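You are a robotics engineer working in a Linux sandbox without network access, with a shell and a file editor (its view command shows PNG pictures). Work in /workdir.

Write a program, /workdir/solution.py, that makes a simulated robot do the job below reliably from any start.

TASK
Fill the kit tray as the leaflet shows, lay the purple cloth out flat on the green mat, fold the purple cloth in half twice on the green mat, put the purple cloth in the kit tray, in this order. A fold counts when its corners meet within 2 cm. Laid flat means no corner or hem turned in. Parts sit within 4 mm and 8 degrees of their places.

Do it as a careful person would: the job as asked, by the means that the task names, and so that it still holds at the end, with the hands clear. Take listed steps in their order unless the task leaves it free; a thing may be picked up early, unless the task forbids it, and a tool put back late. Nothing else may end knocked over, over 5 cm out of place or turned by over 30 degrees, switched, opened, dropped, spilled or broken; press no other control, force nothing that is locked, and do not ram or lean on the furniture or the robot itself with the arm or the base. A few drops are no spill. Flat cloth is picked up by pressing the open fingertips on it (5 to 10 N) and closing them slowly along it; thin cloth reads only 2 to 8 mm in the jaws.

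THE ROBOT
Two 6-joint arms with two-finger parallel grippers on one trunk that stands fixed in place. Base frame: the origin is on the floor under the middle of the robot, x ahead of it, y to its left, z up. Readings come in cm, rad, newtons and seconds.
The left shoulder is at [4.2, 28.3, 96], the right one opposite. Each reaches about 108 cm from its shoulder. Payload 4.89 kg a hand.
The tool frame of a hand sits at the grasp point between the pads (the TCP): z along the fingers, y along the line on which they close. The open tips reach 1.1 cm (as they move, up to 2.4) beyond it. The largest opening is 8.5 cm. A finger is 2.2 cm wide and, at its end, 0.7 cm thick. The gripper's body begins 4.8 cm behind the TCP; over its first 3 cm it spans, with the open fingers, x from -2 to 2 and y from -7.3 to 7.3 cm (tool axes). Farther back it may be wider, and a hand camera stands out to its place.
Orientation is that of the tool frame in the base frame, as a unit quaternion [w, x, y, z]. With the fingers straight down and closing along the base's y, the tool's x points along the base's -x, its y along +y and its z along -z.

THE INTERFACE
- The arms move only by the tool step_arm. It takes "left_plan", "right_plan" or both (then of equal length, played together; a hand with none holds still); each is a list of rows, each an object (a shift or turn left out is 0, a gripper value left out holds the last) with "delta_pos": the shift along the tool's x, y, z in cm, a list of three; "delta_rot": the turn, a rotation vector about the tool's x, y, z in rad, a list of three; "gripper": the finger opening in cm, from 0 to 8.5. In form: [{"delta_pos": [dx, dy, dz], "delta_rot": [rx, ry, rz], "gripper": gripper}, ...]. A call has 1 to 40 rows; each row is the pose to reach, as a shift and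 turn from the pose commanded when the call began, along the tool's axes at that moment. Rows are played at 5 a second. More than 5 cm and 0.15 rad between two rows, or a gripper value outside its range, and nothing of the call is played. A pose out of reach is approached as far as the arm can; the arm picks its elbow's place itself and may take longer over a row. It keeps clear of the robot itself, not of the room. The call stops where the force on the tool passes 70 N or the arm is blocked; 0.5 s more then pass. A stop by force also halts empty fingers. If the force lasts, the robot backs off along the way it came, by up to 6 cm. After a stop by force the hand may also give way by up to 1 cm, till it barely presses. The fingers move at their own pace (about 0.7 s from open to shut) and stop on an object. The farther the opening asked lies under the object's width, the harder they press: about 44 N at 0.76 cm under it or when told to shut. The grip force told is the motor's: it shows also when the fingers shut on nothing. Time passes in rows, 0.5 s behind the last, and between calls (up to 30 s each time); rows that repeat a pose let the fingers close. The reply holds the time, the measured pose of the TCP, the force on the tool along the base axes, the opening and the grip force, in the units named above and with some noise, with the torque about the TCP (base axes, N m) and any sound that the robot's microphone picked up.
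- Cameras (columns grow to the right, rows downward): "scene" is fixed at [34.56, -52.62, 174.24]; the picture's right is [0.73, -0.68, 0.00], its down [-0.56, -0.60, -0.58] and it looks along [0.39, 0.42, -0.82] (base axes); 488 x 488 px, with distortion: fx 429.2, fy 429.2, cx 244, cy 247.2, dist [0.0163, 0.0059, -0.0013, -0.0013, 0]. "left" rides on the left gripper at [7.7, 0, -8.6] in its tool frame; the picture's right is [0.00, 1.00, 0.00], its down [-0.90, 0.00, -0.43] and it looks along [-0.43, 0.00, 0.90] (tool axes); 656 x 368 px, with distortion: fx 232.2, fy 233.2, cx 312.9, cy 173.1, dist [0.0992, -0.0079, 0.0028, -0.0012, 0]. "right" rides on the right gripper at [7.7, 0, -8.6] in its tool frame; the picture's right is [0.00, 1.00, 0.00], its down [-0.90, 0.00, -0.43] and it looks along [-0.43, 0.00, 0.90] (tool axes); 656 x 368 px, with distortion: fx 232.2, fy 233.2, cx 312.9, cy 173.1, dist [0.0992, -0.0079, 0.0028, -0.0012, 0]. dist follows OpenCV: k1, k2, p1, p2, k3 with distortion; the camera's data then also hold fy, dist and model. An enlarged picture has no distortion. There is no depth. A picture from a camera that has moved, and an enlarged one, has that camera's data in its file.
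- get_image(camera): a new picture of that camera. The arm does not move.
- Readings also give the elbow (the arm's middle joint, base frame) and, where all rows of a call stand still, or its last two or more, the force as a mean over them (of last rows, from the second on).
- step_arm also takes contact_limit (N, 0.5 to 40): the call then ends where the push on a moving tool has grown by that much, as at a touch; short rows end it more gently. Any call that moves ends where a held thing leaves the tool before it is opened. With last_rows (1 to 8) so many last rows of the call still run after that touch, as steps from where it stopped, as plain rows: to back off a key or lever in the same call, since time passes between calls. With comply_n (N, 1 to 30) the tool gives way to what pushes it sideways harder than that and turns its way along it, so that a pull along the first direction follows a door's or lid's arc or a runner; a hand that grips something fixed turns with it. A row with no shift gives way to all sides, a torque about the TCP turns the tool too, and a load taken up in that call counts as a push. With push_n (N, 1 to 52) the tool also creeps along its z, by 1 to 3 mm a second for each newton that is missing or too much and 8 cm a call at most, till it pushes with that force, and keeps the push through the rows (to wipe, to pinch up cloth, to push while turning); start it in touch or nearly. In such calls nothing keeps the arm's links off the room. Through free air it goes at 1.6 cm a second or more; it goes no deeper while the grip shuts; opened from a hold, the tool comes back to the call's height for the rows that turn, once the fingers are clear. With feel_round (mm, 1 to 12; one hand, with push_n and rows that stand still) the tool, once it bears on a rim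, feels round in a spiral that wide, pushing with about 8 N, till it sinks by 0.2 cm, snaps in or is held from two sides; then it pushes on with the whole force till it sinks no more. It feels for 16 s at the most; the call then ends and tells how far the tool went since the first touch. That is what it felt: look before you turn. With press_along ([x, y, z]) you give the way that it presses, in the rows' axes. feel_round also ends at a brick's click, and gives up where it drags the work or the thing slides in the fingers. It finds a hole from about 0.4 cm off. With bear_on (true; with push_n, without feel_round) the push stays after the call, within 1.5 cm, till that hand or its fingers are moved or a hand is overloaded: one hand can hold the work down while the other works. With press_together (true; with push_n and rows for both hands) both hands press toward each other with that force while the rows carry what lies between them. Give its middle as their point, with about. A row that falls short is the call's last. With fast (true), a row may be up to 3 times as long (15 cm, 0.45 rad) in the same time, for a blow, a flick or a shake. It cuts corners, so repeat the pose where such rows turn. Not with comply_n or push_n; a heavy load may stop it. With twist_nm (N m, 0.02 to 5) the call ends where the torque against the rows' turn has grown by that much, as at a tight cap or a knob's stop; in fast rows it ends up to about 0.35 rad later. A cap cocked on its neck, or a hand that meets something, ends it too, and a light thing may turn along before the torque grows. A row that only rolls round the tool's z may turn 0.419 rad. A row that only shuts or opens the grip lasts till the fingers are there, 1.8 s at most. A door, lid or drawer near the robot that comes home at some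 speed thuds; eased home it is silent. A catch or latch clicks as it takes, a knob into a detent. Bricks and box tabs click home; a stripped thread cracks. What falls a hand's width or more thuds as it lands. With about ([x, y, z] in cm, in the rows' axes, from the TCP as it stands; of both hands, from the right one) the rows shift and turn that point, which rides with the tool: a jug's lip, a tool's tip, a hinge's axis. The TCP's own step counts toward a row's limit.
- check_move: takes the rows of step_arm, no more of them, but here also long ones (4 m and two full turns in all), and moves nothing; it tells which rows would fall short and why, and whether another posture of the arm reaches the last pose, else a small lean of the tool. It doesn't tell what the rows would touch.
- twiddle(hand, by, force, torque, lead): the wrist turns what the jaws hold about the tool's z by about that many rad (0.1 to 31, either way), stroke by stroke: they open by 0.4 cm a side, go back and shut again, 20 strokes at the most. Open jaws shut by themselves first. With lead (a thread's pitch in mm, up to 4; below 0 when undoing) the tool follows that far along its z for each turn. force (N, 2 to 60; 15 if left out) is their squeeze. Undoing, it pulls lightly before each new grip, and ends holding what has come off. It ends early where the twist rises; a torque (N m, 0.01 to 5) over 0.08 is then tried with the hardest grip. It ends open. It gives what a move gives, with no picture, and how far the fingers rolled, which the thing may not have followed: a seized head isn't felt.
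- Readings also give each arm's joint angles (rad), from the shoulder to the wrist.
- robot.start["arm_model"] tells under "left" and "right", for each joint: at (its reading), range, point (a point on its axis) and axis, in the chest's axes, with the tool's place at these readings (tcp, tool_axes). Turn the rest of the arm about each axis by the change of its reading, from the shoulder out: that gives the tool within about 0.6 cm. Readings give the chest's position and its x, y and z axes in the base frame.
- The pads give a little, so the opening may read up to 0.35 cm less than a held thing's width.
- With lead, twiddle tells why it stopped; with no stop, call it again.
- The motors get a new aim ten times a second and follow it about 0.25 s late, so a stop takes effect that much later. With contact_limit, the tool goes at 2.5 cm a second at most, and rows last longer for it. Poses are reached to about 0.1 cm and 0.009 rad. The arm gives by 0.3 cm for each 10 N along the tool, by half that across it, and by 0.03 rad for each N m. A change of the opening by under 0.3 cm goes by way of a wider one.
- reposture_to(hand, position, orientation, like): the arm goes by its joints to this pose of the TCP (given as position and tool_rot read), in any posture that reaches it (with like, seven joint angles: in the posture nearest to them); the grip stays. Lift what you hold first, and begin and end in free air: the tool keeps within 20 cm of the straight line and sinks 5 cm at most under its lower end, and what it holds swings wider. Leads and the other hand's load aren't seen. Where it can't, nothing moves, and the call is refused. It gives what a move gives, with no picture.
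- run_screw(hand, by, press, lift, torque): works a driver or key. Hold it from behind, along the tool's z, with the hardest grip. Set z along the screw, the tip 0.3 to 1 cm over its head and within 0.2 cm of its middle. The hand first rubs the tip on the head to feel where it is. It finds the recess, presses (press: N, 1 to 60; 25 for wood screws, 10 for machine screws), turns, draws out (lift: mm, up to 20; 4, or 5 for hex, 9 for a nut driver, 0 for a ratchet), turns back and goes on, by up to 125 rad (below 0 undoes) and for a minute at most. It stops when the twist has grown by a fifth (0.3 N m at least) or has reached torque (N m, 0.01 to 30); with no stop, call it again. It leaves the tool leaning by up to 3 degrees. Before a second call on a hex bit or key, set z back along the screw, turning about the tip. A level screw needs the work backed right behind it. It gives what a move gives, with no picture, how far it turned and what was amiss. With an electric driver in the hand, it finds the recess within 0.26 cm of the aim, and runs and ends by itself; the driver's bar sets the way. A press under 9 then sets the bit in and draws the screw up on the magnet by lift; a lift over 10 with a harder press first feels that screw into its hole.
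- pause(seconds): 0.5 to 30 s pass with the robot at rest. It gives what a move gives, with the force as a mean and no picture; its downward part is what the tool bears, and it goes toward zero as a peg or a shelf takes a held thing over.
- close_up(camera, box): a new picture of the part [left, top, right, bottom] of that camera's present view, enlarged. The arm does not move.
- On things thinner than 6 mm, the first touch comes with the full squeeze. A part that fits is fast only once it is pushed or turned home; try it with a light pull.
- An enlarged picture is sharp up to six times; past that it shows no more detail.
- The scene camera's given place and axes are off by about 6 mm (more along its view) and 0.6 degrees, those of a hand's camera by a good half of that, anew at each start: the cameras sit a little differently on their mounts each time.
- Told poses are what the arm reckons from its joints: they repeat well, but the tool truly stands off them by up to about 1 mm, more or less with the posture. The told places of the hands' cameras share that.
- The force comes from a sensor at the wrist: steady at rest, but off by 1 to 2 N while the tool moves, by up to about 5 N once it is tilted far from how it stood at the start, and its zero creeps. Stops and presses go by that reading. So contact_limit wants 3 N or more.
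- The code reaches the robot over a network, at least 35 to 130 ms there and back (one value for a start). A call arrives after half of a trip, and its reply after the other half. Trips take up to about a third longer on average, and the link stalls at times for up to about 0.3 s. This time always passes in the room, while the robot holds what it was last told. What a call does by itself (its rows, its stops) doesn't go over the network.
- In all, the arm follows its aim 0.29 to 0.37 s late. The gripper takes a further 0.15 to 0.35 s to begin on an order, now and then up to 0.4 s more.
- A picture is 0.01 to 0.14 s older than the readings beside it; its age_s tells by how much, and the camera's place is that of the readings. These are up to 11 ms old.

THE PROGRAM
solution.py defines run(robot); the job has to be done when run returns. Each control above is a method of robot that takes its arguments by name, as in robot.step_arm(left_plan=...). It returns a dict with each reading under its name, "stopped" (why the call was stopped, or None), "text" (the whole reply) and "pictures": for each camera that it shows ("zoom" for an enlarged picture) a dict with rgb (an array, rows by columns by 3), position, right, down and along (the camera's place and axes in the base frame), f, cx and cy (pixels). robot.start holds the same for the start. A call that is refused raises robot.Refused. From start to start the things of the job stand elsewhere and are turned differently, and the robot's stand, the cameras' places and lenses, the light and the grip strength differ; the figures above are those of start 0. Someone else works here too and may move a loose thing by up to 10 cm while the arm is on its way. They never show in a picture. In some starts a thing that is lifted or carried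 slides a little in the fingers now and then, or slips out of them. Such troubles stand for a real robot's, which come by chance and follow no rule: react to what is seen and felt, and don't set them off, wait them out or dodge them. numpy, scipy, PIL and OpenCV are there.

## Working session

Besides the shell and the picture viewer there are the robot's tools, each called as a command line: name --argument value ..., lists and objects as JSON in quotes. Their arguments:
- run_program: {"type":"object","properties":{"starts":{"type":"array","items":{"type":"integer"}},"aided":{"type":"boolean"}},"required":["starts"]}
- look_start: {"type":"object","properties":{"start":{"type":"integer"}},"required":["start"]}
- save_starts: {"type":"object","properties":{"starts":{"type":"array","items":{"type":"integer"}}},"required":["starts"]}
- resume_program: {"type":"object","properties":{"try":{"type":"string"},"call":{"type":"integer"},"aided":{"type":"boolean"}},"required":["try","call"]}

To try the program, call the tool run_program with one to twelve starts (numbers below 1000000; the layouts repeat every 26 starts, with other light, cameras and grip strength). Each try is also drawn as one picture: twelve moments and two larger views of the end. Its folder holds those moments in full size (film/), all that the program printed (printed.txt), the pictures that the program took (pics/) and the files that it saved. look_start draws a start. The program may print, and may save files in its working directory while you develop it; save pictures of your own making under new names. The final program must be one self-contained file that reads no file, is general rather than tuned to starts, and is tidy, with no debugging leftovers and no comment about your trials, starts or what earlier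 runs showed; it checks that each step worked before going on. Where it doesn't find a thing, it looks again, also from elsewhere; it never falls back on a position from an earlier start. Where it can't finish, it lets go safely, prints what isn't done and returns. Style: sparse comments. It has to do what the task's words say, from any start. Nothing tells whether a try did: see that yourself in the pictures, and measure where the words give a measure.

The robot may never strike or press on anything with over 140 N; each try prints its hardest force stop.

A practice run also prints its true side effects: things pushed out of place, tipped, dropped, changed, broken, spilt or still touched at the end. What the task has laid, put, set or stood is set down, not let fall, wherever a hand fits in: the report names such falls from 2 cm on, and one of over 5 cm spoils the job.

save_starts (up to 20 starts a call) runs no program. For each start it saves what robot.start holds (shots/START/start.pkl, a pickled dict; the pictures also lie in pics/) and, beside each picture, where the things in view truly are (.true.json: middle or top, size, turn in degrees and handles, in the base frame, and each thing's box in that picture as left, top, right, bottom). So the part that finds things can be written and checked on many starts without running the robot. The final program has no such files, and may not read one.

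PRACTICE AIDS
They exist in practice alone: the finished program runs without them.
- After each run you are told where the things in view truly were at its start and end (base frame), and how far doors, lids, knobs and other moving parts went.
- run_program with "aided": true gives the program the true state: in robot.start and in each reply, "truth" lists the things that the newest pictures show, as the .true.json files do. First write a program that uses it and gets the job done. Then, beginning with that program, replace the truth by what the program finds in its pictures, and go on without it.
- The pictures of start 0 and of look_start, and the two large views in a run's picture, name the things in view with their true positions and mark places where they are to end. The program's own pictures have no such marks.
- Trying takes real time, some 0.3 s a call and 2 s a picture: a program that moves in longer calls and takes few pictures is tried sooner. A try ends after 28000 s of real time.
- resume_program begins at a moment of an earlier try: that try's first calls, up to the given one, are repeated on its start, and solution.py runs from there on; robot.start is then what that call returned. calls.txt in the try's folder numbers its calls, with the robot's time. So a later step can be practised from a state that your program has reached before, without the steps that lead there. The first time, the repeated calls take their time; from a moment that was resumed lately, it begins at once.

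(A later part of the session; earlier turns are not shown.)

```bash
cd /workdir; ls; ls src tmp; wc -l src/*.py; cat tmp/build.sh tmp/build2.sh; cat src/base.py src/dbg.py src/main.py
```

```text
__pycache__
pics
runs
shots
solution.py
src
start0
tmp
src:
base.py
cloth_act.py
cloth_see.py
dbg.py
find.py
fold.py
kit.py
main.py
old
see.py
t_cloth.py
t_explore.py
t_f2.py
t_iron.py
t_kit.py
t_leaf.py
t_ply.py
t_resume.py
t_side.py
t_slide.py
t_stow.py
t_unfold.py

tmp:
a.png
base_new.py
build.sh
build2.sh
corners.npy
fix.pkl
folds.py
load.py
log.txt
looks.py
m.png
m0.png
m1.png
m2.png
mm.py
mont.py
ortho.py
plan.py
points.txt
replay.py
seq.py
sheet.py
t1.py
t10.py
t11.py
t12.py
t13.py
t14.py
t15.py
t16.py
t17.py
t18.py
t19.py
t2.py
t20.py
t21.py
t22.py
t23.py
t24.py
t25.py
t3.py
t4.py
t5.py
t6.py
t7.py
t8.py
t9.py
var
   288 src/base.py
   444 src/cloth_act.py
   104 src/cloth_see.py
    75 src/dbg.py
   156 src/find.py
   218 src/fold.py
   499 src/kit.py
    35 src/main.py
   222 src/see.py
    20 src/t_cloth.py
    33 src/t_explore.py
    10 src/t_f2.py
    57 src/t_iron.py
    16 src/t_kit.py
    12 src/t_leaf.py
    32 src/t_ply.py
    29 src/t_resume.py
    20 src/t_side.py
    15 src/t_slide.py
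    32 src/t_stow.py
    10 src/t_unfold.py
  2327 total
#!/bin/bash
cd /workdir/src; cat base.py dbg.py see.py find.py kit.py cloth_see.py cloth_act.py $(ls fold.py 2>/dev/null) $1 > ../solution.py; python3 -m py_compile ../solution.py
#!/bin/bash
cd /workdir/src; cat base.py dbg.py see.py find.py kit.py cloth_see.py cloth_act.py fold.py t_resume.py $1 > ../solution.py; python3 -m py_compile ../solution.py
from copy import copy
from types import SimpleNamespace

import numpy as np
import cv2
from scipy.ndimage import gaussian_filter1d, minimum_filter1d
from scipy.optimize import least_squares
from scipy.spatial.transform import Rotation

HANDS = ("left", "right")
TIP = 2.35
UP = np.array([0.0, 0.0, 1.0])
REST = {"left": np.array([56.0, 42.0, 104.0]), "right": np.array([56.0, -38.0, 104.0])}
OUTWARD = {"left": 1.0, "right": -1.0}
ARM_RADIUS = 4.5
HAND_SHAPE = np.array([[0, y, z, radius] for y, z, radius in ((1.8, 1.2, 1.3), (2.5, -1.5, 1.5), (3.5, -4.5, 2.2), (3.0, -7.5, 2.5)) for y in (y, -y)]
                      + [[0, 0, -11, 4.0], [7.9, 0, -9.5, 2.2], [5.5, 0, -13, 1.5], [-4.5, 0, -15, 2.3]])


def unit(v):
    v = np.asarray(v, float)
    return v / max(np.linalg.norm(v), 1e-9)


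def turn(vector):
    return cv2.Rodrigues(np.asarray(vector, float))[0]


def turn_vector(matrix):
    return Rotation.from_matrix(matrix).as_rotvec()


def heading(angle):
    return np.array([np.cos(angle), np.sin(angle), 0.0])


def angle_of(vector):
    return np.arctan2(vector[1], vector[0])


def wrap(angle, period=2 * np.pi):
    return (angle + period / 2) % period - period / 2


def at(xy, z):
    return np.array([xy[0], xy[1], z], float)


def down_pose(yaw=0.0, lean=0.0, toward=None):
    """Fingers down, the camera behind them as seen along yaw; the tips lean toward a heading."""
    toward = yaw if toward is None else toward
    return turn(-lean * heading(toward + np.pi / 2)) @ turn(yaw * UP) @ np.diag([-1.0, 1.0, -1.0])


def pose_angles(rot):
    """The yaw and the lean (a level rotation vector) of a tool orientation."""
    axis = np.cross(-UP, rot[:, 2])
    lean = unit(axis) * np.arctan2(np.linalg.norm(axis), -rot[2, 2])
    ahead = -(turn(-lean) @ rot)[:, 0]
    return np.arctan2(ahead[1], ahead[0]), lean


def blend(start, end):
    """Orientations between two, by the way that never winds the wrist through its back."""
    (yaw0, lean0), (yaw1, lean1) = pose_angles(start), pose_angles(end)
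    size = abs(yaw1 - yaw0) + np.linalg.norm(lean1 - lean0)
    return size, lambda t: turn(lean0 + t * (lean1 - lean0)) @ down_pose(yaw0 + t * (yaw1 - yaw0))


def tip_offset(rot):
    """From the TCP to where the shut fingertips meet a level surface."""
    return rot @ np.array([-0.9 * np.tanh(rot[2, 0] / 0.12), -0.5 * np.tanh(rot[2, 1] / 0.12), TIP])


class Slipped(Exception):
    """What a hand carried has left it, or the hand was stopped on its way."""


class Stuck(Exception):
    """A step of the job cannot be done."""


class Camera:
    def __init__(self, picture, gains=1.0):
        self.rgb = (picture["rgb"] * gains).astype(np.float32)
        self.position = np.array(picture["position"], float)
        self.axes = np.column_stack([picture["right"], picture["down"], picture["along"]]).astype(float)
        self.matrix = np.array([[picture["f"], 0, picture["cx"]], [0, picture.get("fy", picture["f"]), picture["cy"]], [0, 0, 1.0]])
        self.dist = np.array(picture.get("dist", np.zeros(5)), float)
        self.image = cv2.GaussianBlur(self.rgb, (0, 0), 0.8)

    def fixed(self, fix):
        """The same picture from a camera shifted and turned along its own axes."""
        camera = copy(self)
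        camera.position, camera.axes = self.position + self.axes @ fix[:3], self.axes @ turn(fix[3:])
        return camera

    def project(self, points):
        local = (np.asarray(points, float) - self.position) @ self.axes
        depth = np.maximum(local[..., 2], 1e-3)
        x, y = local[..., 0] / depth, local[..., 1] / depth
        if self.dist.any():
            k1, k2, p1, p2, k3 = self.dist
            r2 = np.minimum(x * x + y * y, 4.0)
            gain = 1 + r2 * (k1 + r2 * (k2 + r2 * k3))
            x, y = x * gain + 2 * p1 * x * y + p2 * (r2 + 2 * x * x), y * gain + p1 * (r2 + 2 * y * y) + 2 * p2 * x * y
        return np.stack([x * self.matrix[0, 0] + self.matrix[0, 2], y * self.matrix[1, 1] + self.matrix[1, 2]], -1)

    def rays(self, pixels):
        pixels = np.asarray(pixels, float)
        flat = cv2.undistortPoints(pixels.reshape(-1, 1, 2), self.matrix, self.dist).reshape(-1, 2)
        rays = np.column_stack([flat, np.ones(len(flat))]) @ self.axes.T
        return (rays / np.linalg.norm(rays, axis=1, keepdims=True)).reshape(pixels.shape[:-1] + (3,))

    def on_level(self, pixels, z):
        rays = self.rays(pixels)
        return self.position + rays * ((z - self.position[2]) / np.minimum(rays[..., 2:], -1e-3))


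class Reach:
    """Where an arm's links lie and what it reaches with its elbow up, from the arm's model."""

    def __init__(self, model, chest):
        points = np.array(model["point"]) + chest
        across = np.array(model["axis"][1])
        flat = points - np.outer((points - points[0]) @ across, across)
        wrist = points[5] + np.dot(points[6] - points[5], model["axis"][5]) * np.array(model["axis"][5])
        self.base = points[0]
        self.offset = (wrist - self.base) @ across
        self.upper, self.fore = np.linalg.norm(flat[3] - flat[1]), np.linalg.norm(flat[4] - flat[3])
        self.link = np.linalg.norm(wrist - points[5])
        self.hand = np.linalg.norm(np.array(model["tcp"]) + chest - wrist)

    def bearing(self, point):
        return np.arctan2(point[1] - self.base[1], point[0] - self.base[0])

    def joints(self, position, rot):
        """The arm's azimuth and its three wrist joints, from the hand inward."""
        wrist = position - self.hand * rot[:, 2]
        azimuth = self.bearing(wrist) - np.arcsin(self.offset / max(np.linalg.norm((wrist - self.base)[:2]), 20))
        across = heading(azimuth + np.pi / 2)
        middle = wrist - self.link * unit(np.cross(rot[:, 2], across))
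        return azimuth, wrist, middle, middle - self.offset * across

    def elbow(self, azimuth, inner):
        span = np.clip(np.linalg.norm(inner - self.base), 10, self.upper + self.fore - 1e-3)
        bend = np.arccos((self.upper ** 2 + span ** 2 - self.fore ** 2) / (2 * self.upper * span))
        return self.base + self.upper * turn(-bend * heading(azimuth + np.pi / 2)) @ unit(inner - self.base)

    def allows(self, position, rot, spare=0.0):
        azimuth, wrist, middle, inner = self.joints(position, rot)
        if abs(rot[:, 2] @ heading(azimuth + np.pi / 2)) > 0.9 or abs(wrap(pose_angles(rot)[0] - azimuth)) > 2.7:
            return False
        if rot[2, 2] > -0.6 and np.cross(inner - self.elbow(azimuth, inner), wrist - middle) @ heading(azimuth + np.pi / 2) > 0:
            return False
        return np.linalg.norm(inner - self.base) < self.upper + self.fore - 0.7 - spare

    def spheres(self, position, rot):
        """Rows of x, y, z and radius that cover the hand (first) and the arm up to the elbow."""
        azimuth, wrist, middle, inner = self.joints(position, rot)
        links = ((position - 14 * rot[:, 2], wrist - 3 * rot[:, 2], 4), (wrist, middle + 0.3 * (middle - wrist), 4), (middle, inner + 0.2 * (inner - middle), 5), (inner, self.elbow(azimuth, inner), 11))
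        arm = np.vstack([np.linspace(first, last, count) for first, last, count in links])
        return np.vstack([np.column_stack([position + HAND_SHAPE[:, :3] @ rot.T, HAND_SHAPE[:, 3]]), np.column_stack([arm, np.full(len(arm), ARM_RADIUS)])])

    def leaning(self, position, yaw, toward=None, least=0.0, most=0.95, ahead=0.0, spare=0.0):
        """The most upright orientation that reaches position with the point so far ahead of the TCP."""
        toward = self.bearing(position) if toward is None else toward
        for lean in np.arange(least, most, 0.03):
            rot = down_pose(yaw, lean, toward)
            if self.allows(position - ahead * rot[:, 2], rot, spare):
                return rot
        return None

    def nearest(self, position, rot):
        """The pose itself, or else leant about the fingertips until the arm reaches it."""
        tip, across = position + TIP * rot[:, 2], heading(self.bearing(position) + np.pi / 2)
        for lean in np.arange(0, 0.8, 0.01):
            leant = turn(-lean * across) @ rot
            if self.allows(tip - TIP * leant[:, 2], leant):
                return tip - TIP * leant[:, 2], leant
        return position, rot


def gap(first, second):
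    return (np.linalg.norm(first[:, None, :3] - second[:, :3], axis=-1) - first[:, None, 3] - second[:, 3]).min()


class Body:
    def __init__(self, robot):
        self.robot = robot
        self.state = dict(robot.start)
        chest = np.array(self.state["chest position"])
        self.reach = {hand: Reach(robot.start["arm_model"][hand], chest) for hand in HANDS}
        self.last = None
        self.gains, self.fixes, self.mounts = {hand: np.ones(3) for hand in HANDS}, {hand: np.zeros(6) for hand in HANDS}, {}

    def p(self, hand):
        return np.array(self.state[hand + "_position"], float)

    def r(self, hand):
        w, x, y, z = self.state[hand + "_tool_rot"]
        return Rotation.from_quat([x, y, z, w]).as_matrix()

    def force(self, hand):
        return np.array(self.state[hand + "_contact_force"], float)

    def opening(self, hand):
        return self.state[hand + "_opening"]

    def step(self, **arguments):
        reply = self.robot.step_arm(**arguments)
        self.state.update(reply)
        self.last = reply
        self.state["stopped"] = reply["stopped"] or next((line for line in reply["text"].splitlines() if "out of reach" in line), None)
        return self.state["stopped"]

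    def even(self, paths):
        """The same paths with rows put in wherever a step is too long."""
        before = {hand: (self.p(hand), self.r(hand)) for hand in paths}
        evened = {hand: [] for hand in paths}
        for i in range(max(len(rows) for rows in paths.values())):
            ends = {hand: rows[min(i, len(rows) - 1)] for hand, rows in paths.items()}
            steps = {hand: (ends[hand][0] - before[hand][0], turn_vector(ends[hand][1] @ before[hand][1].T)) for hand in paths}
            count = 1 + int(max(max(np.linalg.norm(shift) / 4.9, np.linalg.norm(twist) / 0.145) for shift, twist in steps.values()))
            for hand, (shift, twist) in steps.items():
                evened[hand] += [(before[hand][0] + shift * k / count, turn(twist * k / count) @ before[hand][1], ends[hand][2]) for k in range(1, count + 1)]
                before[hand] = ends[hand][:2]
        return evened

    def play(self, paths, **options):
        """paths: per hand, rows of (position, rotation, opening or None) in the base frame."""
        paths = self.even(paths)
        count = max(len(rows) for rows in paths.values())
        for first in range(0, count, 40):
            plans = {}
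            for hand, rows in paths.items():
                p, r = self.p(hand), self.r(hand)
                plan = []
                for i in range(first, min(first + 40, count)):
                    position, rot, grip = rows[min(i, len(rows) - 1)]
                    row = {"delta_pos": (r.T @ (position - p)).tolist(), "delta_rot": turn_vector(r.T @ rot).tolist()}
                    if grip is not None:
                        row["gripper"] = float(grip)
                    plan.append(row)
                plans[hand + "_plan"] = plan
            stopped = self.step(**plans, **options)
            if stopped:
                return stopped
        return None

    def move(self, goals, speed=20.0, **options):
        """goals: per hand, a list of (position, rotation, opening); None keeps a value."""
        paths = {hand: [] for hand in goals}
        now = {hand: (self.p(hand), self.r(hand)) for hand in goals}
        for leg in range(max(len(g) for g in goals.values())):
            ends, count = {}, 1
            for hand, legs in goals.items():
                position, rot, grip = legs[min(leg, len(legs) - 1)]
                position = now[hand][0] if position is None else np.asarray(position, float)
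                rot = now[hand][1] if rot is None else rot
                size, between = blend(now[hand][1], rot)
                ends[hand] = position, rot, grip, between
                count = max(count, int(np.ceil(np.linalg.norm(position - now[hand][0]) * 5 / speed)), int(np.ceil(size / 0.12)))
            for hand, (position, rot, grip, between) in ends.items():
                p = now[hand][0]
                for i in range(1, count + 1):
                    paths[hand].append((*self.reach[hand].nearest(p + (position - p) * i / count, between(i / count)), grip))
                now[hand] = position, rot
        return self.play(paths, **options)

    def go(self, hand, position=None, rot=None, grip=None, **options):
        return self.move({hand: [(position, rot, grip)]}, **options)

    def picture(self, hand):
        self.last = self.robot.get_image(camera=hand)
        camera = Camera(self.last["pictures"][hand], self.gains[hand])
        self.mounts[hand] = camera, self.p(hand), self.r(hand)
        return camera.fixed(self.fixes[hand])

    def close_up(self, hand, points, margin=10):
        """An enlarged picture of the part of the view that holds the points."""
        camera, position, rot = self.mounts[hand]
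        pixels = camera.project(position + (np.asarray(points) - self.p(hand)) @ self.r(hand) @ rot.T)
        size = np.array(camera.rgb.shape[1::-1])
        low = np.clip(pixels.min(0) - margin, 0, size - 40)
        box = [*low, *np.clip(pixels.max(0) + margin, low + 40, size)]
        self.last = self.robot.close_up(camera=hand, box=[int(v) for v in box])
        return Camera(self.last["pictures"]["zoom"], self.gains[hand]).fixed(self.fixes[hand])

import time
T0 = time.time()
LOG = open('log.txt', 'w')
def truth(b, name):
    t = b.last['truth'] if b.last and any(x['name'] == name for x in b.last['truth']) else b.state['truth']
    return [x for x in t if x['name'] == name][0]
def log(*a):
    print(*a, file=LOG, flush=True)
def say(b, *a, hands=HANDS):
    s = b.state
    log(f"[{time.time()-T0:5.0f}|{s['time_s']:5.0f}]", *a, ('| STOP ' + s['stopped'].replace('out of reach, approached as far as the arm can', 'short').replace('the force on the tool changed by as much as was asked', 'touch').replace('stopped in ', '').split('; the commanded')[0][:130]) if s['stopped'] else '', *[f"| {h[0]} p{np.round(s[h+'_position'],1).tolist()} F{s[h+'_contact_force']} o{s[h+'_opening']} g{s[h+'_grip_force']}" for h in hands])
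def zoom_at(b, cam, point, half):
    c = SCENE[0] if cam == 'scene' else b.picture(cam)
    px = c.project(point)
    rad = half * c.matrix[0, 0] / np.linalg.norm(point - c.position)
    h, w = c.rgb.shape[:2]
    x0 = np.clip(px[0] - rad, 0, max(w - 2 * rad, 0)); y0 = np.clip(px[1] - rad, 0, max(h - 2 * rad, 0))
    b.last = b.robot.close_up(camera=cam, box=[int(v) for v in (x0, y0, min(x0 + 2 * rad, w), min(y0 + 2 * rad, h))])
    return Camera(b.last['pictures']['zoom'])
def ortho(c, centre, half, step=0.1, z=74.3):
    xs = centre[0] + np.arange(half, -half, -step); ys = centre[1] + np.arange(half, -half, -step)
    P = np.stack([*np.meshgrid(xs, ys, indexing='ij'), np.full((len(xs), len(ys)), z)], -1)
    px = c.project(P).astype(np.float32)
    return np.clip(cv2.remap(c.rgb, px[..., 0], px[..., 1], cv2.INTER_LINEAR), 0, 255).astype(np.uint8)
COUNT = [0]
def save(name, rgb):
    COUNT[0] += 1
    cv2.imwrite(f'v{COUNT[0]:02d}_{name}.png', np.ascontiguousarray(np.clip(rgb[:, :, ::-1], 0, 255).astype(np.uint8)))

ARM_MODEL = {'left': {'at': [0.12741, 0.29671, 0.0, 1.6146, 1.91236, 1.57115, 0.12741], 'range': [[-2.96706, 2.96706], [-1.65806, 1.95477], [0.0, 0.0], [0.03491, 2.86234], [-1.15192, 4.76475], [-2.96706, 2.96706], [-3.05433, 3.05433]], 'point': [[6.0, 42.0, 0.0], [4.25, 28.31, 0.0], [4.25, 28.31, 0.0], [18.24, 39.73, 40.64], [54.89, 35.03, 27.55], [53.28, 22.44, 27.55], [63.21, 21.17, 17.56]], 'axis': [[0.0, 0.0, -1.0], [0.127, 0.9919, 0.0], [0.0, 0.0, 0.0], [0.127, 0.9919, 0.0], [-0.127, -0.9919, 0.0], [0.9919, -0.127, 0.001], [-0.001, -0.0002, 1.0]], 'slides': [False, False, False, False, False, False, False], 'tcp': [63.22, 21.17, 3.36], 'tool_axes': [[-1.0, 0.0, -0.001], [0.0, 1.0, 0.0002], [0.001, 0.0002, -1.0]]}, 'right': {'at': [0.15324, 0.1789, 0.0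, 1.77203, 1.95058, 1.57045, 0.15359], 'range': [[-2.96706, 2.96706], [-1.65806, 1.95477], [0.0, 0.0], [0.03491, 2.86234], [-1.15192, 4.76475], [-2.96706, 2.96706], [-3.05433, 3.05433]], 'point': [[6.0, -42.0, 0.0], [3.89, -28.36, 0.0], [3.89, -28.36, 0.0], [13.37, -40.15, 41.82], [49.34, -34.6, 27.28], [47.41, -22.05, 27.28], [57.28, -20.52, 17.28]], 'axis': [[0.0, 0.0, 1.0], [-0.1526, 0.9883, 0.0], [0.0, 0.0, 0.0], [-0.1526, 0.9883, 0.0], [0.1526, -0.9883, 0.0], [-0.9883, -0.1526, 0.0004], [-0.0004, 0.0002, -1.0]], 'slides': [False, False, False, False, False, False, False], 'tcp': [57.28, -20.52, 3.07], 'tool_axes': [[-1.0, 0.0004, 0.0004], [0.0004, 1.0, 0.0002], [-0.0004, 0.0002, -1.0]]}}
SCENE = []
def prepare(robot):
    SCENE.append(Camera((robot.start if 'scene' in robot.start.get('pictures', {}) else robot.get_image(camera='scene'))['pictures']['scene']))
    if 'arm_model' not in robot.start:
        log('no arm model', list(robot.start))
        robot.start['arm_model'] = ARM_MODEL
    if 'left_position' not in robot.start:
        robot.start.update(robot.pause(seconds=0.5))
def draw_outline(c, o, centre, marks=(), own=(), half=30):
    im = ortho(c, centre, half)
    f = lambda p: (int((centre[1] + half - p[1]) * 10), int((centre[0] + half - p[0]) * 10))
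    if o is not None:
        for p in o.points[::6]: cv2.circle(im, f(p), 0, (255, 255, 255), -1)
        for t in o.tips:
            cv2.line(im, f(t.point), f(t.point + 2 * t.inward), (255, 0, 0), 2)
            cv2.putText(im, '%d/%d' % (np.degrees(t.angle), np.degrees(t.close)), f(t.point - 2.0 * t.inward + [0, 3]), 0, 0.6, (255, 255, 255), 2)
        cv2.putText(im, 'area %d' % o.area, (5, im.shape[0] - 8), 0, 0.8, (255, 255, 255), 2)
    for p in own: cv2.circle(im, f(p), 8, (255, 255, 0), 2)
    for p in marks: cv2.circle(im, f(p), 7, (0, 255, 255), -1)
    return im

def variant():
    import os
    for k in range(100):
        try:
            os.mkdir(f'/workdir/tmp/var/{k}'); log('variant', k); return k
        except FileExistsError:
            pass


NAMES = {'tray': 'kit tray', 'block': 'foam block', 'blue': 'blue spray bottle', 'green': 'green refill bottle', 'yellow': 'yellow swab tube', 'red': 'red lens brush'}
def versus(b, name, place):
    t = [x for x in (b.last or {}).get('truth', []) if x['name'] == NAMES[name] and 'centre' in x]
    s = f"{name} at {np.round(place.foot, 2).tolist()} yaw {np.degrees(place.yaw):.1f} tilt {np.degrees(np.arccos(min(1, place.axes[2, 2]))):.1f}" + ''.join(f" {k} {getattr(place, k):.2f}" for k in ('score', 'support') if hasattr(place, k))
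    if t:
        t = t[0]
        s += f" | err {np.round(place([0, 0, t['size'][2] / 2]) - t['centre'], 2).tolist()} true tilt {t['tilt']}" + (f" yaw err {np.degrees(wrap(place.yaw - np.radians(t['yaw']))):.1f}" if name in ('tray', 'block') else '')
    return s

def dump_state(b, kit):
    import pickle
    pickle.dump((b.gains, b.fixes, kit.mat.foot, kit.mat.axes, kit.edge, {n: (p.foot, p.axes) for n, p in kit.places.items()}, (kit.home.foot, kit.home.axes)), open('state.pkl', 'wb'))
LIMIT = 3300
STOP_ON_FAIL = False


def stand_back(body, level):
    """Set down what a hand still grips, and take both hands out of the way."""
    for hand in HANDS:
        if body.state[hand + "_grip_force"] > 5 and body.opening(hand) > 0.03:
            body.go(hand, at(body.p(hand), level + TIP), contact_limit=3)
            body.step(**{hand + "_plan": [{"gripper": min(body.opening(hand) + 2.0, 8.5)}]})
        if body.p(hand)[2] < level + 20:
            body.go(hand, at(body.p(hand), level + 20))
        body.go(hand, REST[hand], down_pose(), speed=24)


def run(robot):
    prepare(robot)  #DBG
    body, kit = Body(robot), None
    undone = ["fill the kit tray", "lay the cloth flat, fold it twice and put it in the tray", "put the tray back and look it over"]
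    try:
        kit = Kit(body, *survey(body))
        kit.fill()
        undone.pop(0)
        kit.clear_mat()
        dump_state(body, kit)  #DBG
        folder = Folder(kit)
        folder.finish()
        undone.pop(0)
        kit.put_tray_back()
        undone = [] if folder.in_tray() else ["the purple cloth no longer lies folded in the tray"]
        undone += [f"the {TITLES[name]} is not seen in its hole" for name in kit.missing()]
    except (Stuck, robot.Refused) as trouble:
        print(f"Stopped: {trouble}.")
    if kit is not None:
        stand_back(body, kit.level)
    print(body.state['time_s'], round(time.time() - T0))  #DBG
    print("Not done: " + "; ".join(undone) + "." if undone else "Done.")
```

```bash
cd /workdir; cat src/cloth_act.py
```

```text
SIDE, SLIDE_INSET = 29.5, 6.0
PINCH, THINNEST = 4.0, 0.145


def tip_goal(tip, rot, grip=None):
    return tip - tip_offset(rot), rot, grip


def bell(excess, width):
    return np.exp(-(max(excess, 0) / width) ** 2)


def side_middle(outline, angle):
    """The middle of the side that faces a heading."""
    corners = outline.quad()[0]
    middles = (corners + np.roll(corners, 1, 0)) / 2
    return middles[np.argmax((middles - corners.mean(0)) @ heading(angle)[:2])]


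class ClothHands:
    """Looking at the cloth, pinching it up, carrying it and letting it go."""

    def __init__(self, kit):
        self.kit, self.body, self.mat, self.level, self.edge = kit, kit.body, kit.mat.foot[:2], kit.level + MAT_SIZE[2], kit.edge
        self.where = self.mat + [0, 25]
        self.random = np.random.default_rng(0)

    def tip(self, hand):
        return self.body.p(hand) + tip_offset(self.body.r(hand))

    def yaw(self, hand):
        return pose_angles(self.body.r(hand))[0]

    def carried(self, hand, tip, yaw):
        reach = self.body.reach[hand]
        rot = reach.leaning(tip, yaw, ahead=TIP, spare=1.0)
        return tip_goal(tip, down_pose(yaw, 0.95, reach.bearing(tip)) if rot is None else rot)

    def clearance(self, goals):
        return gap(*[self.body.reach[hand].spheres(*goals[hand][:2]) for hand in HANDS])

    def withdraw(self):
        body = self.body
        low = [hand for hand in HANDS if self.tip(hand)[2] < self.level + 13]
        if low:
            body.move({hand: [self.carried(hand, at(self.tip(hand) - 4 * body.r(hand)[:, 2], self.level + 14), self.yaw(hand))[:1] + (None, None)] for hand in low}, speed=24)
        body.go("right", REST["right"], down_pose(), speed=24)

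    def look(self, name="look"):
        body = self.body
        self.withdraw()
        outline = None
        for y in (None, None, -5, 45, 20):
            spot = np.array([self.mat[0] - 12, np.clip(self.where[1] if outline or y is None else y, -5, 45), self.level + 42])
            while not body.reach["left"].allows(spot, down_pose()):
                spot[0] -= 1
            body.go("left", spot, down_pose(), 8.5, speed=24)
            outline = cloth_outline(body.picture("left"), self.level + 0.1)
            if outline is not None:
                self.where = outline.centre
                if abs(np.clip(self.where[1], -5, 45) - spot[1]) < 12:
                    break
        if outline is None:
            raise Stuck("the purple cloth was not found")
        return self.look_closely("left", outline, name)

    def look_closely(self, hand, outline, name):
        body = self.body
        camera = body.close_up(hand, np.column_stack([outline.points, np.full(len(outline.points), self.level)]), 14)
        outline = cloth_outline(camera, self.level + 0.1) or outline
        t = self.truth = truth(body, 'purple cloth')  #DBG
        self.picture = camera, outline, np.array([self.mat[0] - 2, outline.centre[1]])  #DBG
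        q, off = outline.quad()  #DBG
        say(body, name, t['own_corners'], t['lies_open'], t['top_z'], 'area', round(outline.area), 'off', round(off, 2), 'sides', np.round(np.linalg.norm(q - np.roll(q, 1, 0), axis=1), 2).tolist(), 'flaws', np.round(outline.flaws(), 2).tolist(), hands=[])  #DBG
        return outline

    def note(self, name, marks=()):  #DBG
        save(name, draw_outline(*self.picture, marks=marks, own=self.truth['own_corners'], half=25))  #DBG

    def pinch_poses(self, hand, point, ridge, offs=(0, 15, -15, 30, -30, 45, -45, 60, -60), splays=(0.0,)):
        """(cost, orientation) of the ways to pinch up a ridge that runs along a heading."""
        reach, tip, found = self.body.reach[hand], at(point, self.level), []
        for off in np.radians(offs):
            for yaw in (wrap(ridge + off), wrap(ridge + off + np.pi)):
                if abs(yaw) > 2.3:
                    continue
                ahead = yaw if np.cos(yaw - reach.bearing(tip)) > 0 else yaw + np.pi
                for splay in splays:
                    rot = reach.leaning(tip + 5 * UP, yaw, ahead + np.pi * (splay < 0), least=abs(splay), most=0.8, ahead=TIP, spare=1.0)
                    if rot is not None and reach.allows(tip - tip_offset(rot), rot) and self.kit.room(placed(hand_shape(4.5), tip - tip_offset(rot), rot)) > 0.3:
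                        found.append((abs(off) + 1.5 * np.arccos(-rot[2, 2]), rot))
        return found

    def press(self, hands, force):
        body = self.body
        for hand in hands:
            free = body.force(hand)
            for _ in range(4):
                body.step(**{hand + "_plan": [{}] * 3}, push_n=force)
                if (free - body.force(hand)) @ body.r(hand)[:, 2] > 0.55 * force:
                    break

    def come_down(self, grips, opening, height=0.6):
        """Bring the fingertips over their points; False if the way is barred."""
        goals = {hand: [tip_goal(at(point, self.level + z), rot, opening) for z in (10, 4)] for hand, (point, rot) in grips.items()}
        for hand in grips:
            if np.linalg.norm(self.tip(hand)[:2] - grips[hand][0]) < 4 and self.tip(hand)[2] < self.level + 10:
                goals[hand][0] = goals[hand][1]
        return not (self.body.move(goals, speed=24)
                    or self.body.move({hand: [tip_goal(at(point, self.level + height), rot)] for hand, (point, rot) in grips.items()}, speed=12))

    def pinch(self, grips):
        """Pinch the cloth up at (point, orientation) for each hand; False if the way down is barred."""
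        body = self.body
        if not self.come_down(grips, PINCH):
            say(body, 'barred')  #DBG
            return False
        self.press(grips, 6)
        plans = {hand + "_plan": [{"gripper": PINCH * max(1 - i / 12, 0), "delta_pos": [0.03 * (i % 2) * (i < 12), 0, 0]} for i in range(1, 16)] for hand in grips}
        if body.step(**plans, push_n=6):
            body.step(**{hand + "_plan": [{"gripper": 0.0}] for hand in grips})
        body.move({hand: [(body.p(hand) + 2 * UP, None, 0.0)] for hand in grips}, speed=6)
        say(body, 'pinched', [np.round(np.degrees([pose_angles(r)[0], np.arccos(-r[2, 2])])).tolist() for _, r in grips.values()], hands=grips)  #DBG
        return True

    def holding(self, hands=HANDS):
        return [hand for hand in hands if 0.03 < self.body.opening(hand) < 2.0]

    def pinch_firmly(self, grips, inwards):
        """Pinch, and where a hand holds less than a fold try again a little farther in."""
        thin = list(grips)
        for deeper in (0, 0.7, 1.5):
            if not self.pinch({hand: (grips[hand][0] + deeper * inwards[hand], grips[hand][1]) for hand in thin}):
                return []
            thin = [hand for hand in thin if not THINNEST < self.body.opening(hand) < 2.0]
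            if not thin:
                break
        return self.holding(grips)

    def carry(self, goals, **options):
        stopped = self.body.move(goals, **options)
        if stopped:  #DBG
            say(self.body, 'carry')  #DBG
        if len(self.holding(goals)) < len(goals) or (stopped and "contact_limit" not in options):
            raise Slipped

    def let_go(self, hands, opening=4.5):
        body = self.body
        if hands:
            body.step(**{hand + "_plan": [{"gripper": opening}] for hand in hands})
            body.move({hand: [(body.p(hand) - 5 * body.r(hand)[:, 2], None, None)] for hand in hands}, speed=12)

    def draw_out(self, hand):
        """Hang the cloth from one hand and draw it out along the table."""
        side, x, lane = OUTWARD[hand], self.mat[0] - 3, self.mat[1] - (0 if hand == "left" else -6)
        yaw = np.clip(self.yaw(hand), -1.0, 1.0)
        start = self.tip(hand)
        path = [self.carried(hand, at(start, max(start[2], self.level + (20 if start[1] > self.mat[1] - 22 else 40))), self.yaw(hand))]
        path += [self.carried(hand, np.array([x, lane + side * y, self.level + z]), yaw) for y, z in ((-14, 44), (-15, 40), (-5, 32), (12, 12), (27, 1.5))]
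        self.carry({hand: path}, speed=20)
        self.let_go([hand])
        self.where = np.array([x, lane + side * 10])

    def set_down(self):
        """After a mishap, put whatever still hangs from the hands back on the table."""
        body, held = self.body, self.holding()
        say(body, 'set down', held)  #DBG
        if len(held) == 2:
            middle = (self.tip("left") + self.tip("right")) / 2
            body.move({hand: [(body.p(hand) + at(self.mat - [5, 0], z) - middle, None, None) for z in (max(middle[2], self.level + 5), self.level + 3)] for hand in held}, speed=15)
            return self.let_go(held)
        for hand in set(HANDS) - set(held):
            body.move({hand: [(body.p(hand) + 6 * UP, None, 4.5), (REST[hand], down_pose(), None)]}, speed=24)
        for hand in held:
            try:
                self.draw_out(hand)
            except Slipped:
                body.go(hand, *self.carried(hand, at(self.mat - [5, 0], self.level + 3), 0.0))
                self.let_go([hand])


class Spreader(ClothHands):
    """Opens the cloth out: whatever trails when it is drawn over the table is one of its corners."""

    def __init__(self, kit):
        super().__init__(kit)
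        self.trail, self.released, self.failed = None, [], []
        self.best, self.stale, self.slides, self.rubs = 0.0, 0, 0, []

    def corner_chance(self, tip, outline):
        shape = bell(tip.angle - 1.70, 0.3) * bell(tip.close - 2.0, 0.4) * bell(1.4 - tip.angle, 0.4)
        if self.trail is None:
            return 0.6 * shape
        depths = outline.points @ self.trail
        trailing = np.clip((-tip.inward @ self.trail - 0.4) / 0.25, 0, 1) * np.clip(((tip.point @ self.trail - depths.min()) / np.ptp(depths) - 0.4) / 0.2, 0, 1)
        return 0.55 * shape + 0.45 * trailing

    def doubt(self, point):
        return 0.6 * sum(np.linalg.norm(point - failed) < 4 for failed in self.failed)

    def usable_tips(self, outline):
        tips = [tip for tip in outline.tips if tip.point[0] > self.edge + 1.0 and (tip.point + 2.8 * tip.inward)[0] > self.edge + 2.5]
        for tip in tips:
            tip.chance, tip.grip = self.corner_chance(tip, outline), tip.point + 2.8 * tip.inward
        return tips

    def pairs(self, outline):
        """(worth, first, second) for the places, in counter-clockwise order, that may share a hem."""
        tips, found = self.usable_tips(outline), []
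        couples = [(first, second) for first in tips for second in tips if first is not second]
        for tip in tips:
            for way in (1, -1):
                end = outline.straight_run(tip, way) if tip.chance > 0.4 else None
                if end is not None and end.point[0] > self.edge + 3:
                    end.chance, end.grip = 0.0, end.point + 2.0 * end.inward
                    couples.append((tip, end)[::way])
        for first, second in couples:
            length, off = np.linalg.norm(second.point - first.point), outline.between(first, second)
            if length < 12 or off.max() > 4:
                continue
            straight, share = bell(np.abs(off).max() - 0.5, 1.2), min(length / SIDE, 1.0)
            worth = first.chance * second.chance * (1.7 * (1 - straight) + 3.0 * straight * bell(abs(length - SIDE + 0.2) - 1.2, 1.5))
            worth += max(first.chance, second.chance) * (0.4 + 0.9 * straight * share) + 0.4 * share
            worth -= 0.25 * max(length - SIDE - 2, 0) + 0.12 * off.max() + self.doubt(first.grip) + self.doubt(second.grip)
            if len(self.released) == 2 and all(min(np.linalg.norm(tip.grip - point) for point in self.released) < 7 for tip in (first, second)):
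                worth -= 1.2
            found.append((worth + self.random.normal(0, 0.05), first, second))
        return sorted(found, key=lambda pair: -pair[0])

    def plan_pair(self, first, second):
        """The cheapest way to take two places with the two hands, or None."""
        best = None
        for tips, way in (((second, first), 1), ((first, second), -1)):
            swing = wrap(np.pi / 2 - angle_of(tips[0].grip - tips[1].grip))
            if abs(swing) > 1.9:
                continue
            options = []
            for hand, tip in zip(HANDS, tips):
                poses = self.pinch_poses(hand, tip.grip, angle_of(tip.inward), splays=(0.0, 0.4, -0.4, 0.7))
                poses = [(cost + 0.5 * max(abs(pose_angles(rot)[0] + swing) - 0.8, 0), rot) for cost, rot in poses]
                options.append(sorted(poses, key=lambda pose: pose[0])[:14])
            half = np.linalg.norm(tips[0].grip - tips[1].grip) / 2
            for cost, rots in sorted(((a[0] + b[0], (a[1], b[1])) for a in options[0] for b in options[1]), key=lambda both: both[0]):
                grips = {hand: (tip.grip, rot) for hand, tip, rot in zip(HANDS, tips, rots)}
                yaws = np.clip([pose_angles(rot)[0] + swing for rot in rots], -2.0, 2.0)
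                hanging = {hand: goals[0] for hand, goals in self.pair_path([(at(self.mat - [10, 0], self.level + 30), np.pi / 2, half, yaws)]).items()}
                if self.clearance({hand: tip_goal(at(point, self.level), rot) for hand, (point, rot) in grips.items()}) > 1.5 and self.clearance(hanging) > 0.5:
                    cost += 0.4 * abs(swing) + 0.3 * (way < 0)
                    if best is None or cost < best.cost:
                        square = [wrap(-OUTWARD[hand] * np.pi * (2 + way) / 4 - angle_of(tip.inward) - swing) for hand, tip in zip(HANDS, tips)]
                        best = SimpleNamespace(cost=cost, grips=grips, way=way, yaws=yaws, square_yaws=np.clip(yaws + np.clip(square, -1.2, 1.2), -2.0, 2.0),
                                               inwards={hand: tip.inward for hand, tip in zip(HANDS, tips)})
                    break
        return best

    def pair_path(self, stations):
        """Both hands' goals for stations of (middle, heading to the left hand, half span, yaws)."""
        return {hand: [self.carried(hand, middle + OUTWARD[hand] * half * heading(angle), yaws[k]) for middle, angle, half, yaws in stations] for k, hand in enumerate(HANDS)}

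    def pair_now(self):
        left, right = self.tip("left"), self.tip("right")
        return (left + right) / 2, np.pi / 2 + wrap(angle_of(left - right) - np.pi / 2), np.linalg.norm(left - right) / 2, np.array([self.yaw(hand) for hand in HANDS])

    def shake_out(self, outline):
        choices = []
        for tip in self.usable_tips(outline):
            worth = 3 * tip.chance + np.linalg.norm(tip.point - outline.centre) / 10 - 2 * self.doubt(tip.grip) + self.random.normal(0, 0.1)
            for hand in HANDS:
                choices += [(0.4 * cost + 0.2 * abs(pose_angles(rot)[0]) + 0.5 * (hand == "right") - worth, hand, tip, rot)
                            for cost, rot in self.pinch_poses(hand, tip.grip, angle_of(tip.inward))]
        for point in [] if choices else 0.6 * outline.points[::20] + 0.4 * outline.centre:
            tip = SimpleNamespace(grip=point, inward=unit(outline.centre - point))
            if point[0] > self.edge + 2 and outline.inside(point) > 0:
                choices += [(cost + 2 * self.doubt(point) - 0.2 * outline.inside(point), hand, tip, rot) for hand in HANDS for cost, rot in self.pinch_poses(hand, point, 0.0, (0, 45, 90, -45))]
        if not choices:
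            raise Stuck("the purple cloth is out of reach")
        _, hand, tip, rot = min(choices, key=lambda choice: choice[0])
        self.note('one', [tip.grip])  #DBG
        if hand == "right":
            self.body.go("left", REST["left"], down_pose(), speed=24)
        if not self.pinch_firmly({hand: (tip.grip, rot)}, {hand: tip.inward}):
            self.failed.append(tip.grip)
            return self.let_go([hand])
        self.draw_out(hand)
        self.trail, self.released, self.failed = np.array([0.0, -OUTWARD[hand]]), [], []

    def spread(self, plan):
        """Lift the cloth by two places, draw it taut between them and pull it over the table."""
        body = self.body
        held = self.pinch_firmly(plan.grips, plan.inwards)
        if len(held) < 2:
            self.failed += [point for hand, (point, _) in plan.grips.items() if hand not in held]
            return self.let_go(HANDS)
        middle, angle, half, yaws = self.pair_now()
        half -= 0.3
        low, hang = middle + 5 * UP, at(self.mat - [10, 0], self.level + 32)
        goals = self.pair_path([(low + t * (hang - low), angle + t * (np.pi / 2 - angle), half, yaws + t * (plan.yaws - yaws)) for t in (0.33, 0.67, 1.0)])
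        self.carry({hand: [(body.p(hand) + 5 * UP, None, None)] + goals[hand] for hand in HANDS}, speed=18)
        self.carry({hand: [(body.p(hand) + OUTWARD[hand] * (20 - half) * heading(np.pi / 2), None, None)] for hand in HANDS}, speed=2.5, contact_limit=4)
        half = self.pair_now()[2] - 0.4
        whole = 22.5 < 2 * half < 27
        yaws = plan.square_yaws if whole else plan.yaws
        say(body, 'taut', round(half * 2, 1), truth(body, 'purple cloth')['own_corners'], hands=[])  #DBG

        def draw(path):
            self.carry(self.pair_path([(np.array([x, self.mat[1], self.level + z]), np.pi / 2, half, yaws) for x, z in path]), speed=15)

        edge = self.edge
        if plan.way > 0:
            end = edge + 17 if whole else next((x for x in np.arange(edge + 34, edge + 17, -1) if self.both_reach(x, half, yaws)), edge + 17)
            draw([(edge - 4.5, 31), (edge - 4.5, 20), (edge + 4.5, 9), (edge + 12.5, 4), (end, 3)])
        else:
            far = next((x for x in np.arange(edge + 34, edge + 22, -1) if self.both_reach(x, half, yaws, 30, 0.95)), edge + 22)
            if whole:
                draw([(far, 31), (far - 1, 28), (far - 7, 24.5), (edge + 5, 3)])
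            else:
                draw([(far - 6, 40), (far, 36), (far - 3, 29), (far - 9, 24.5), (far - 19, 15), (edge - 5, 4), (edge, 7), (edge + 8, 3)])
        say(body, 'laid', plan.way, whole)  #DBG
        self.trail, self.released, self.failed = np.array([-plan.way, 0.0]), [self.tip(hand)[:2] for hand in HANDS], []
        self.let_go(HANDS, 5.0)
        self.where = self.mat

    def both_reach(self, x, half, yaws, height=3, most=0.65):
        return all(self.body.reach[hand].leaning(np.array([x, self.mat[1] + OUTWARD[hand] * half, self.level + height]), yaw, most=most, ahead=TIP, spare=1.0) is not None
                   for hand, yaw in zip(HANDS, yaws))

    def slide(self, start, ahead, end, new_ahead, opening=8.0, wipe=0.0):
        """Pull the cloth along under one hand's pressed tips, turning a heading into another; then wipe on just above it."""
        body, options = self.body, []
        for hand in HANDS:
            for turned in (0, np.pi):
                yaws, reach = wrap(ahead + turned) + np.array([0, wrap(new_ahead - ahead)]), body.reach[hand]
                back = np.pi * (np.cos(yaws[1] - reach.bearing(end)) < 0)
                for lean in np.arange(0, 0.9, 0.03):
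                    rots = [down_pose(yaw, lean, yaw + back) for yaw in yaws]
                    if all(reach.allows(at(point, self.level + z) - tip_offset(rot), rot, 1.0) for point, rot in zip((start, end + wipe * heading(new_ahead)[:2]), rots) for z in (0, 4)):
                        options.append((lean + 0.1 * abs(yaws[1]) + 0.05 * (hand == "right"), hand, rots))
                        break
        if not options:
            return
        _, hand, rots = min(options, key=lambda option: option[0])
        if hand == "right":
            body.go("left", REST["left"], down_pose(), speed=24)
        if self.come_down({hand: (start, rots[0])}, opening, 0.3):
            self.press([hand], 8)
            body.go(hand, body.p(hand) + at(end - start, 0) + tip_offset(rots[0]) - tip_offset(rots[1]), rots[1], speed=5, push_n=8)
            say(body, 'slid', np.round(end - start), round(np.degrees(np.arccos(-rots[0][2, 2]))), hands=[hand])  #DBG
            if wipe:
                body.move({hand: [(body.p(hand) + 0.3 * UP + step * heading(new_ahead), None, None) for step in (0, 0, wipe)]}, speed=5)
            body.go(hand, body.p(hand) - 4 * body.r(hand)[:, 2], speed=10)
        self.released = [point + end - start for point in self.released]
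        self.where = self.mat

    def centre_on_mat(self, first, second):
        """Slide the cloth by the hem between two corners, given counter-clockwise, to its place on the mat."""
        outward = angle_of(second - first) - np.pi / 2
        square, start = outward - wrap(outward, np.pi / 2), (first + second) / 2 - SLIDE_INSET * heading(outward)[:2]
        self.note('slide', [start])  #DBG
        self.slide(start, outward, self.mat - [1.0, 0] + (SIDE / 2 - SLIDE_INSET) * heading(square)[:2], square)

    def pull_in(self, outline):
        """If the cloth hangs over the table's edge and its far side is no use, slide it on."""
        if outline.points[:, 0].min() > self.edge + 0.7:
            return False
        corners = [outline.points[np.argmax(outline.points @ [1, side])] for side in (-1, 1)]
        width, depth = np.linalg.norm(corners[0] - corners[1]), np.mean(corners, 0)[0] - self.edge
        square = abs(width - SIDE) < 1.5 and outline.area > 0.93 * width * min(depth, SIDE) and outline.quad()[1] < 2.5
        if width < 16 or depth > 31 or not (square or self.trail is None or self.trail[0] < 0):
            return False
        self.centre_on_mat(*corners)
        return True

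    def on_mat(self, outline):
        return np.abs(outline.points - self.mat).max() < 17.6

    def recentre(self, outline):
        corners = outline.quad()[0]
        k = np.argmax([(corners[k - 1] + corners[k]) @ (self.mat - outline.centre) for k in range(4)])
        self.centre_on_mat(corners[k - 1], corners[k])

    def untidy_corners(self, outline):
        """(flaw, quarter of the mat, corner) of the corners that look amiss and have not been wiped yet, the worst first."""
        found = [(flaw, tuple(corner > outline.centre), corner) for flaw, corner in zip(outline.flaws(), outline.quad()[0]) if flaw > 0.55]
        return sorted((corner for corner in found if corner[1] not in self.rubs), key=lambda corner: -corner[0])

    def is_flat(self, outline):
        return outline.area > 0.965 * SIDE ** 2 and np.abs(outline.sides() - SIDE).max() < 1.0 and outline.flaws().max() < 1.0

    def smooth_out(self, outline):
        """Draw a nearly flat cloth so that what is turned in trails and unrolls; False if that is no use."""
        corners, off = outline.quad()
        lengths = outline.sides()
        if outline.area < 0.78 * SIDE ** 2 or off > 3 or lengths.min() < 22 or lengths.max() > SIDE + 2:
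            return False
        short = [SIDE - lengths[np.argsort(np.abs(corners - np.roll(corners, 1, 0))[:, axis])[2:]].min() for axis in (0, 1)]
        untidy = self.untidy_corners(outline)
        if self.rubs[-1:] in (["near"], ["left"]):
            self.rubs.append("back")
            self.recentre(outline)
        elif not self.is_flat(outline) and self.rubs.count("near") < 1 + (short[0] > 1.2):
            self.rubs.append("near")
            way = angle_of(side_middle(outline, np.pi) - side_middle(outline, 0))
            start = side_middle(outline, np.pi) - 7 * heading(way)[:2]
            self.slide(start, way, np.array([self.edge + 2.5, self.mat[1]]), np.pi)
        elif short[1] > 1.2 and "left" not in self.rubs:
            self.rubs.append("left")
            start = side_middle(outline, np.pi / 2) - [0, 4]
            self.slide(start, np.pi / 2, start + [0, 11], np.pi / 2)
        elif untidy and outline.area > 0.93 * SIDE ** 2:
            _, quarter, corner = untidy[0]
            self.rubs.append(quarter)
            way = angle_of(corner - outline.centre)
            start = corner - (4.0 + max(-outline.inside(corner), 0)) * heading(way)[:2]
            self.slide(start, way, start + (1.0 if self.is_flat(outline) else 2.5) * heading(way)[:2], way, 1.0, np.linalg.norm(corner - start))
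        else:
            return False
        log('   rub', ["'corner'" if isinstance(r, tuple) else r for r in self.rubs], np.round(short, 1), np.round(outline.flaws(), 1))  #DBG
        return True

    def open_further(self, outline):
        """One step toward a flat cloth."""
        if self.slides < 2 and self.pull_in(outline):
            self.slides += 1
            self.rubs += ["back"] * len(self.rubs[-1:])
            return
        self.slides = 0
        if self.smooth_out(outline):
            return
        self.best, self.stale, self.rubs = max(self.best, outline.area), 0 if outline.area > self.best + 25 else self.stale + 1, []
        choice = None
        if self.stale < 4 and (self.trail is not None or outline.area > 0.6 * SIDE ** 2):
            for worth, first, second in self.pairs(outline)[:6]:
                plan = self.plan_pair(first, second) if choice is None or worth > choice[0] else None
                log('   pair', round(worth, 2), np.round([first.chance, second.chance], 2), np.round(first.point), np.round(second.point), plan and round(plan.cost, 2))  #DBG
                if plan is not None and worth - 0.25 * plan.cost > (0.2 if choice is None else choice[0]):
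                    choice = worth - 0.25 * plan.cost, plan
        if choice is None:
            self.best, self.stale = 0.0, 0
            self.shake_out(outline)
        else:
            self.note('two' + '-+'[choice[1].way > 0], [point for point, _ in choice[1].grips.values()])  #DBG
            self.spread(choice[1])
```

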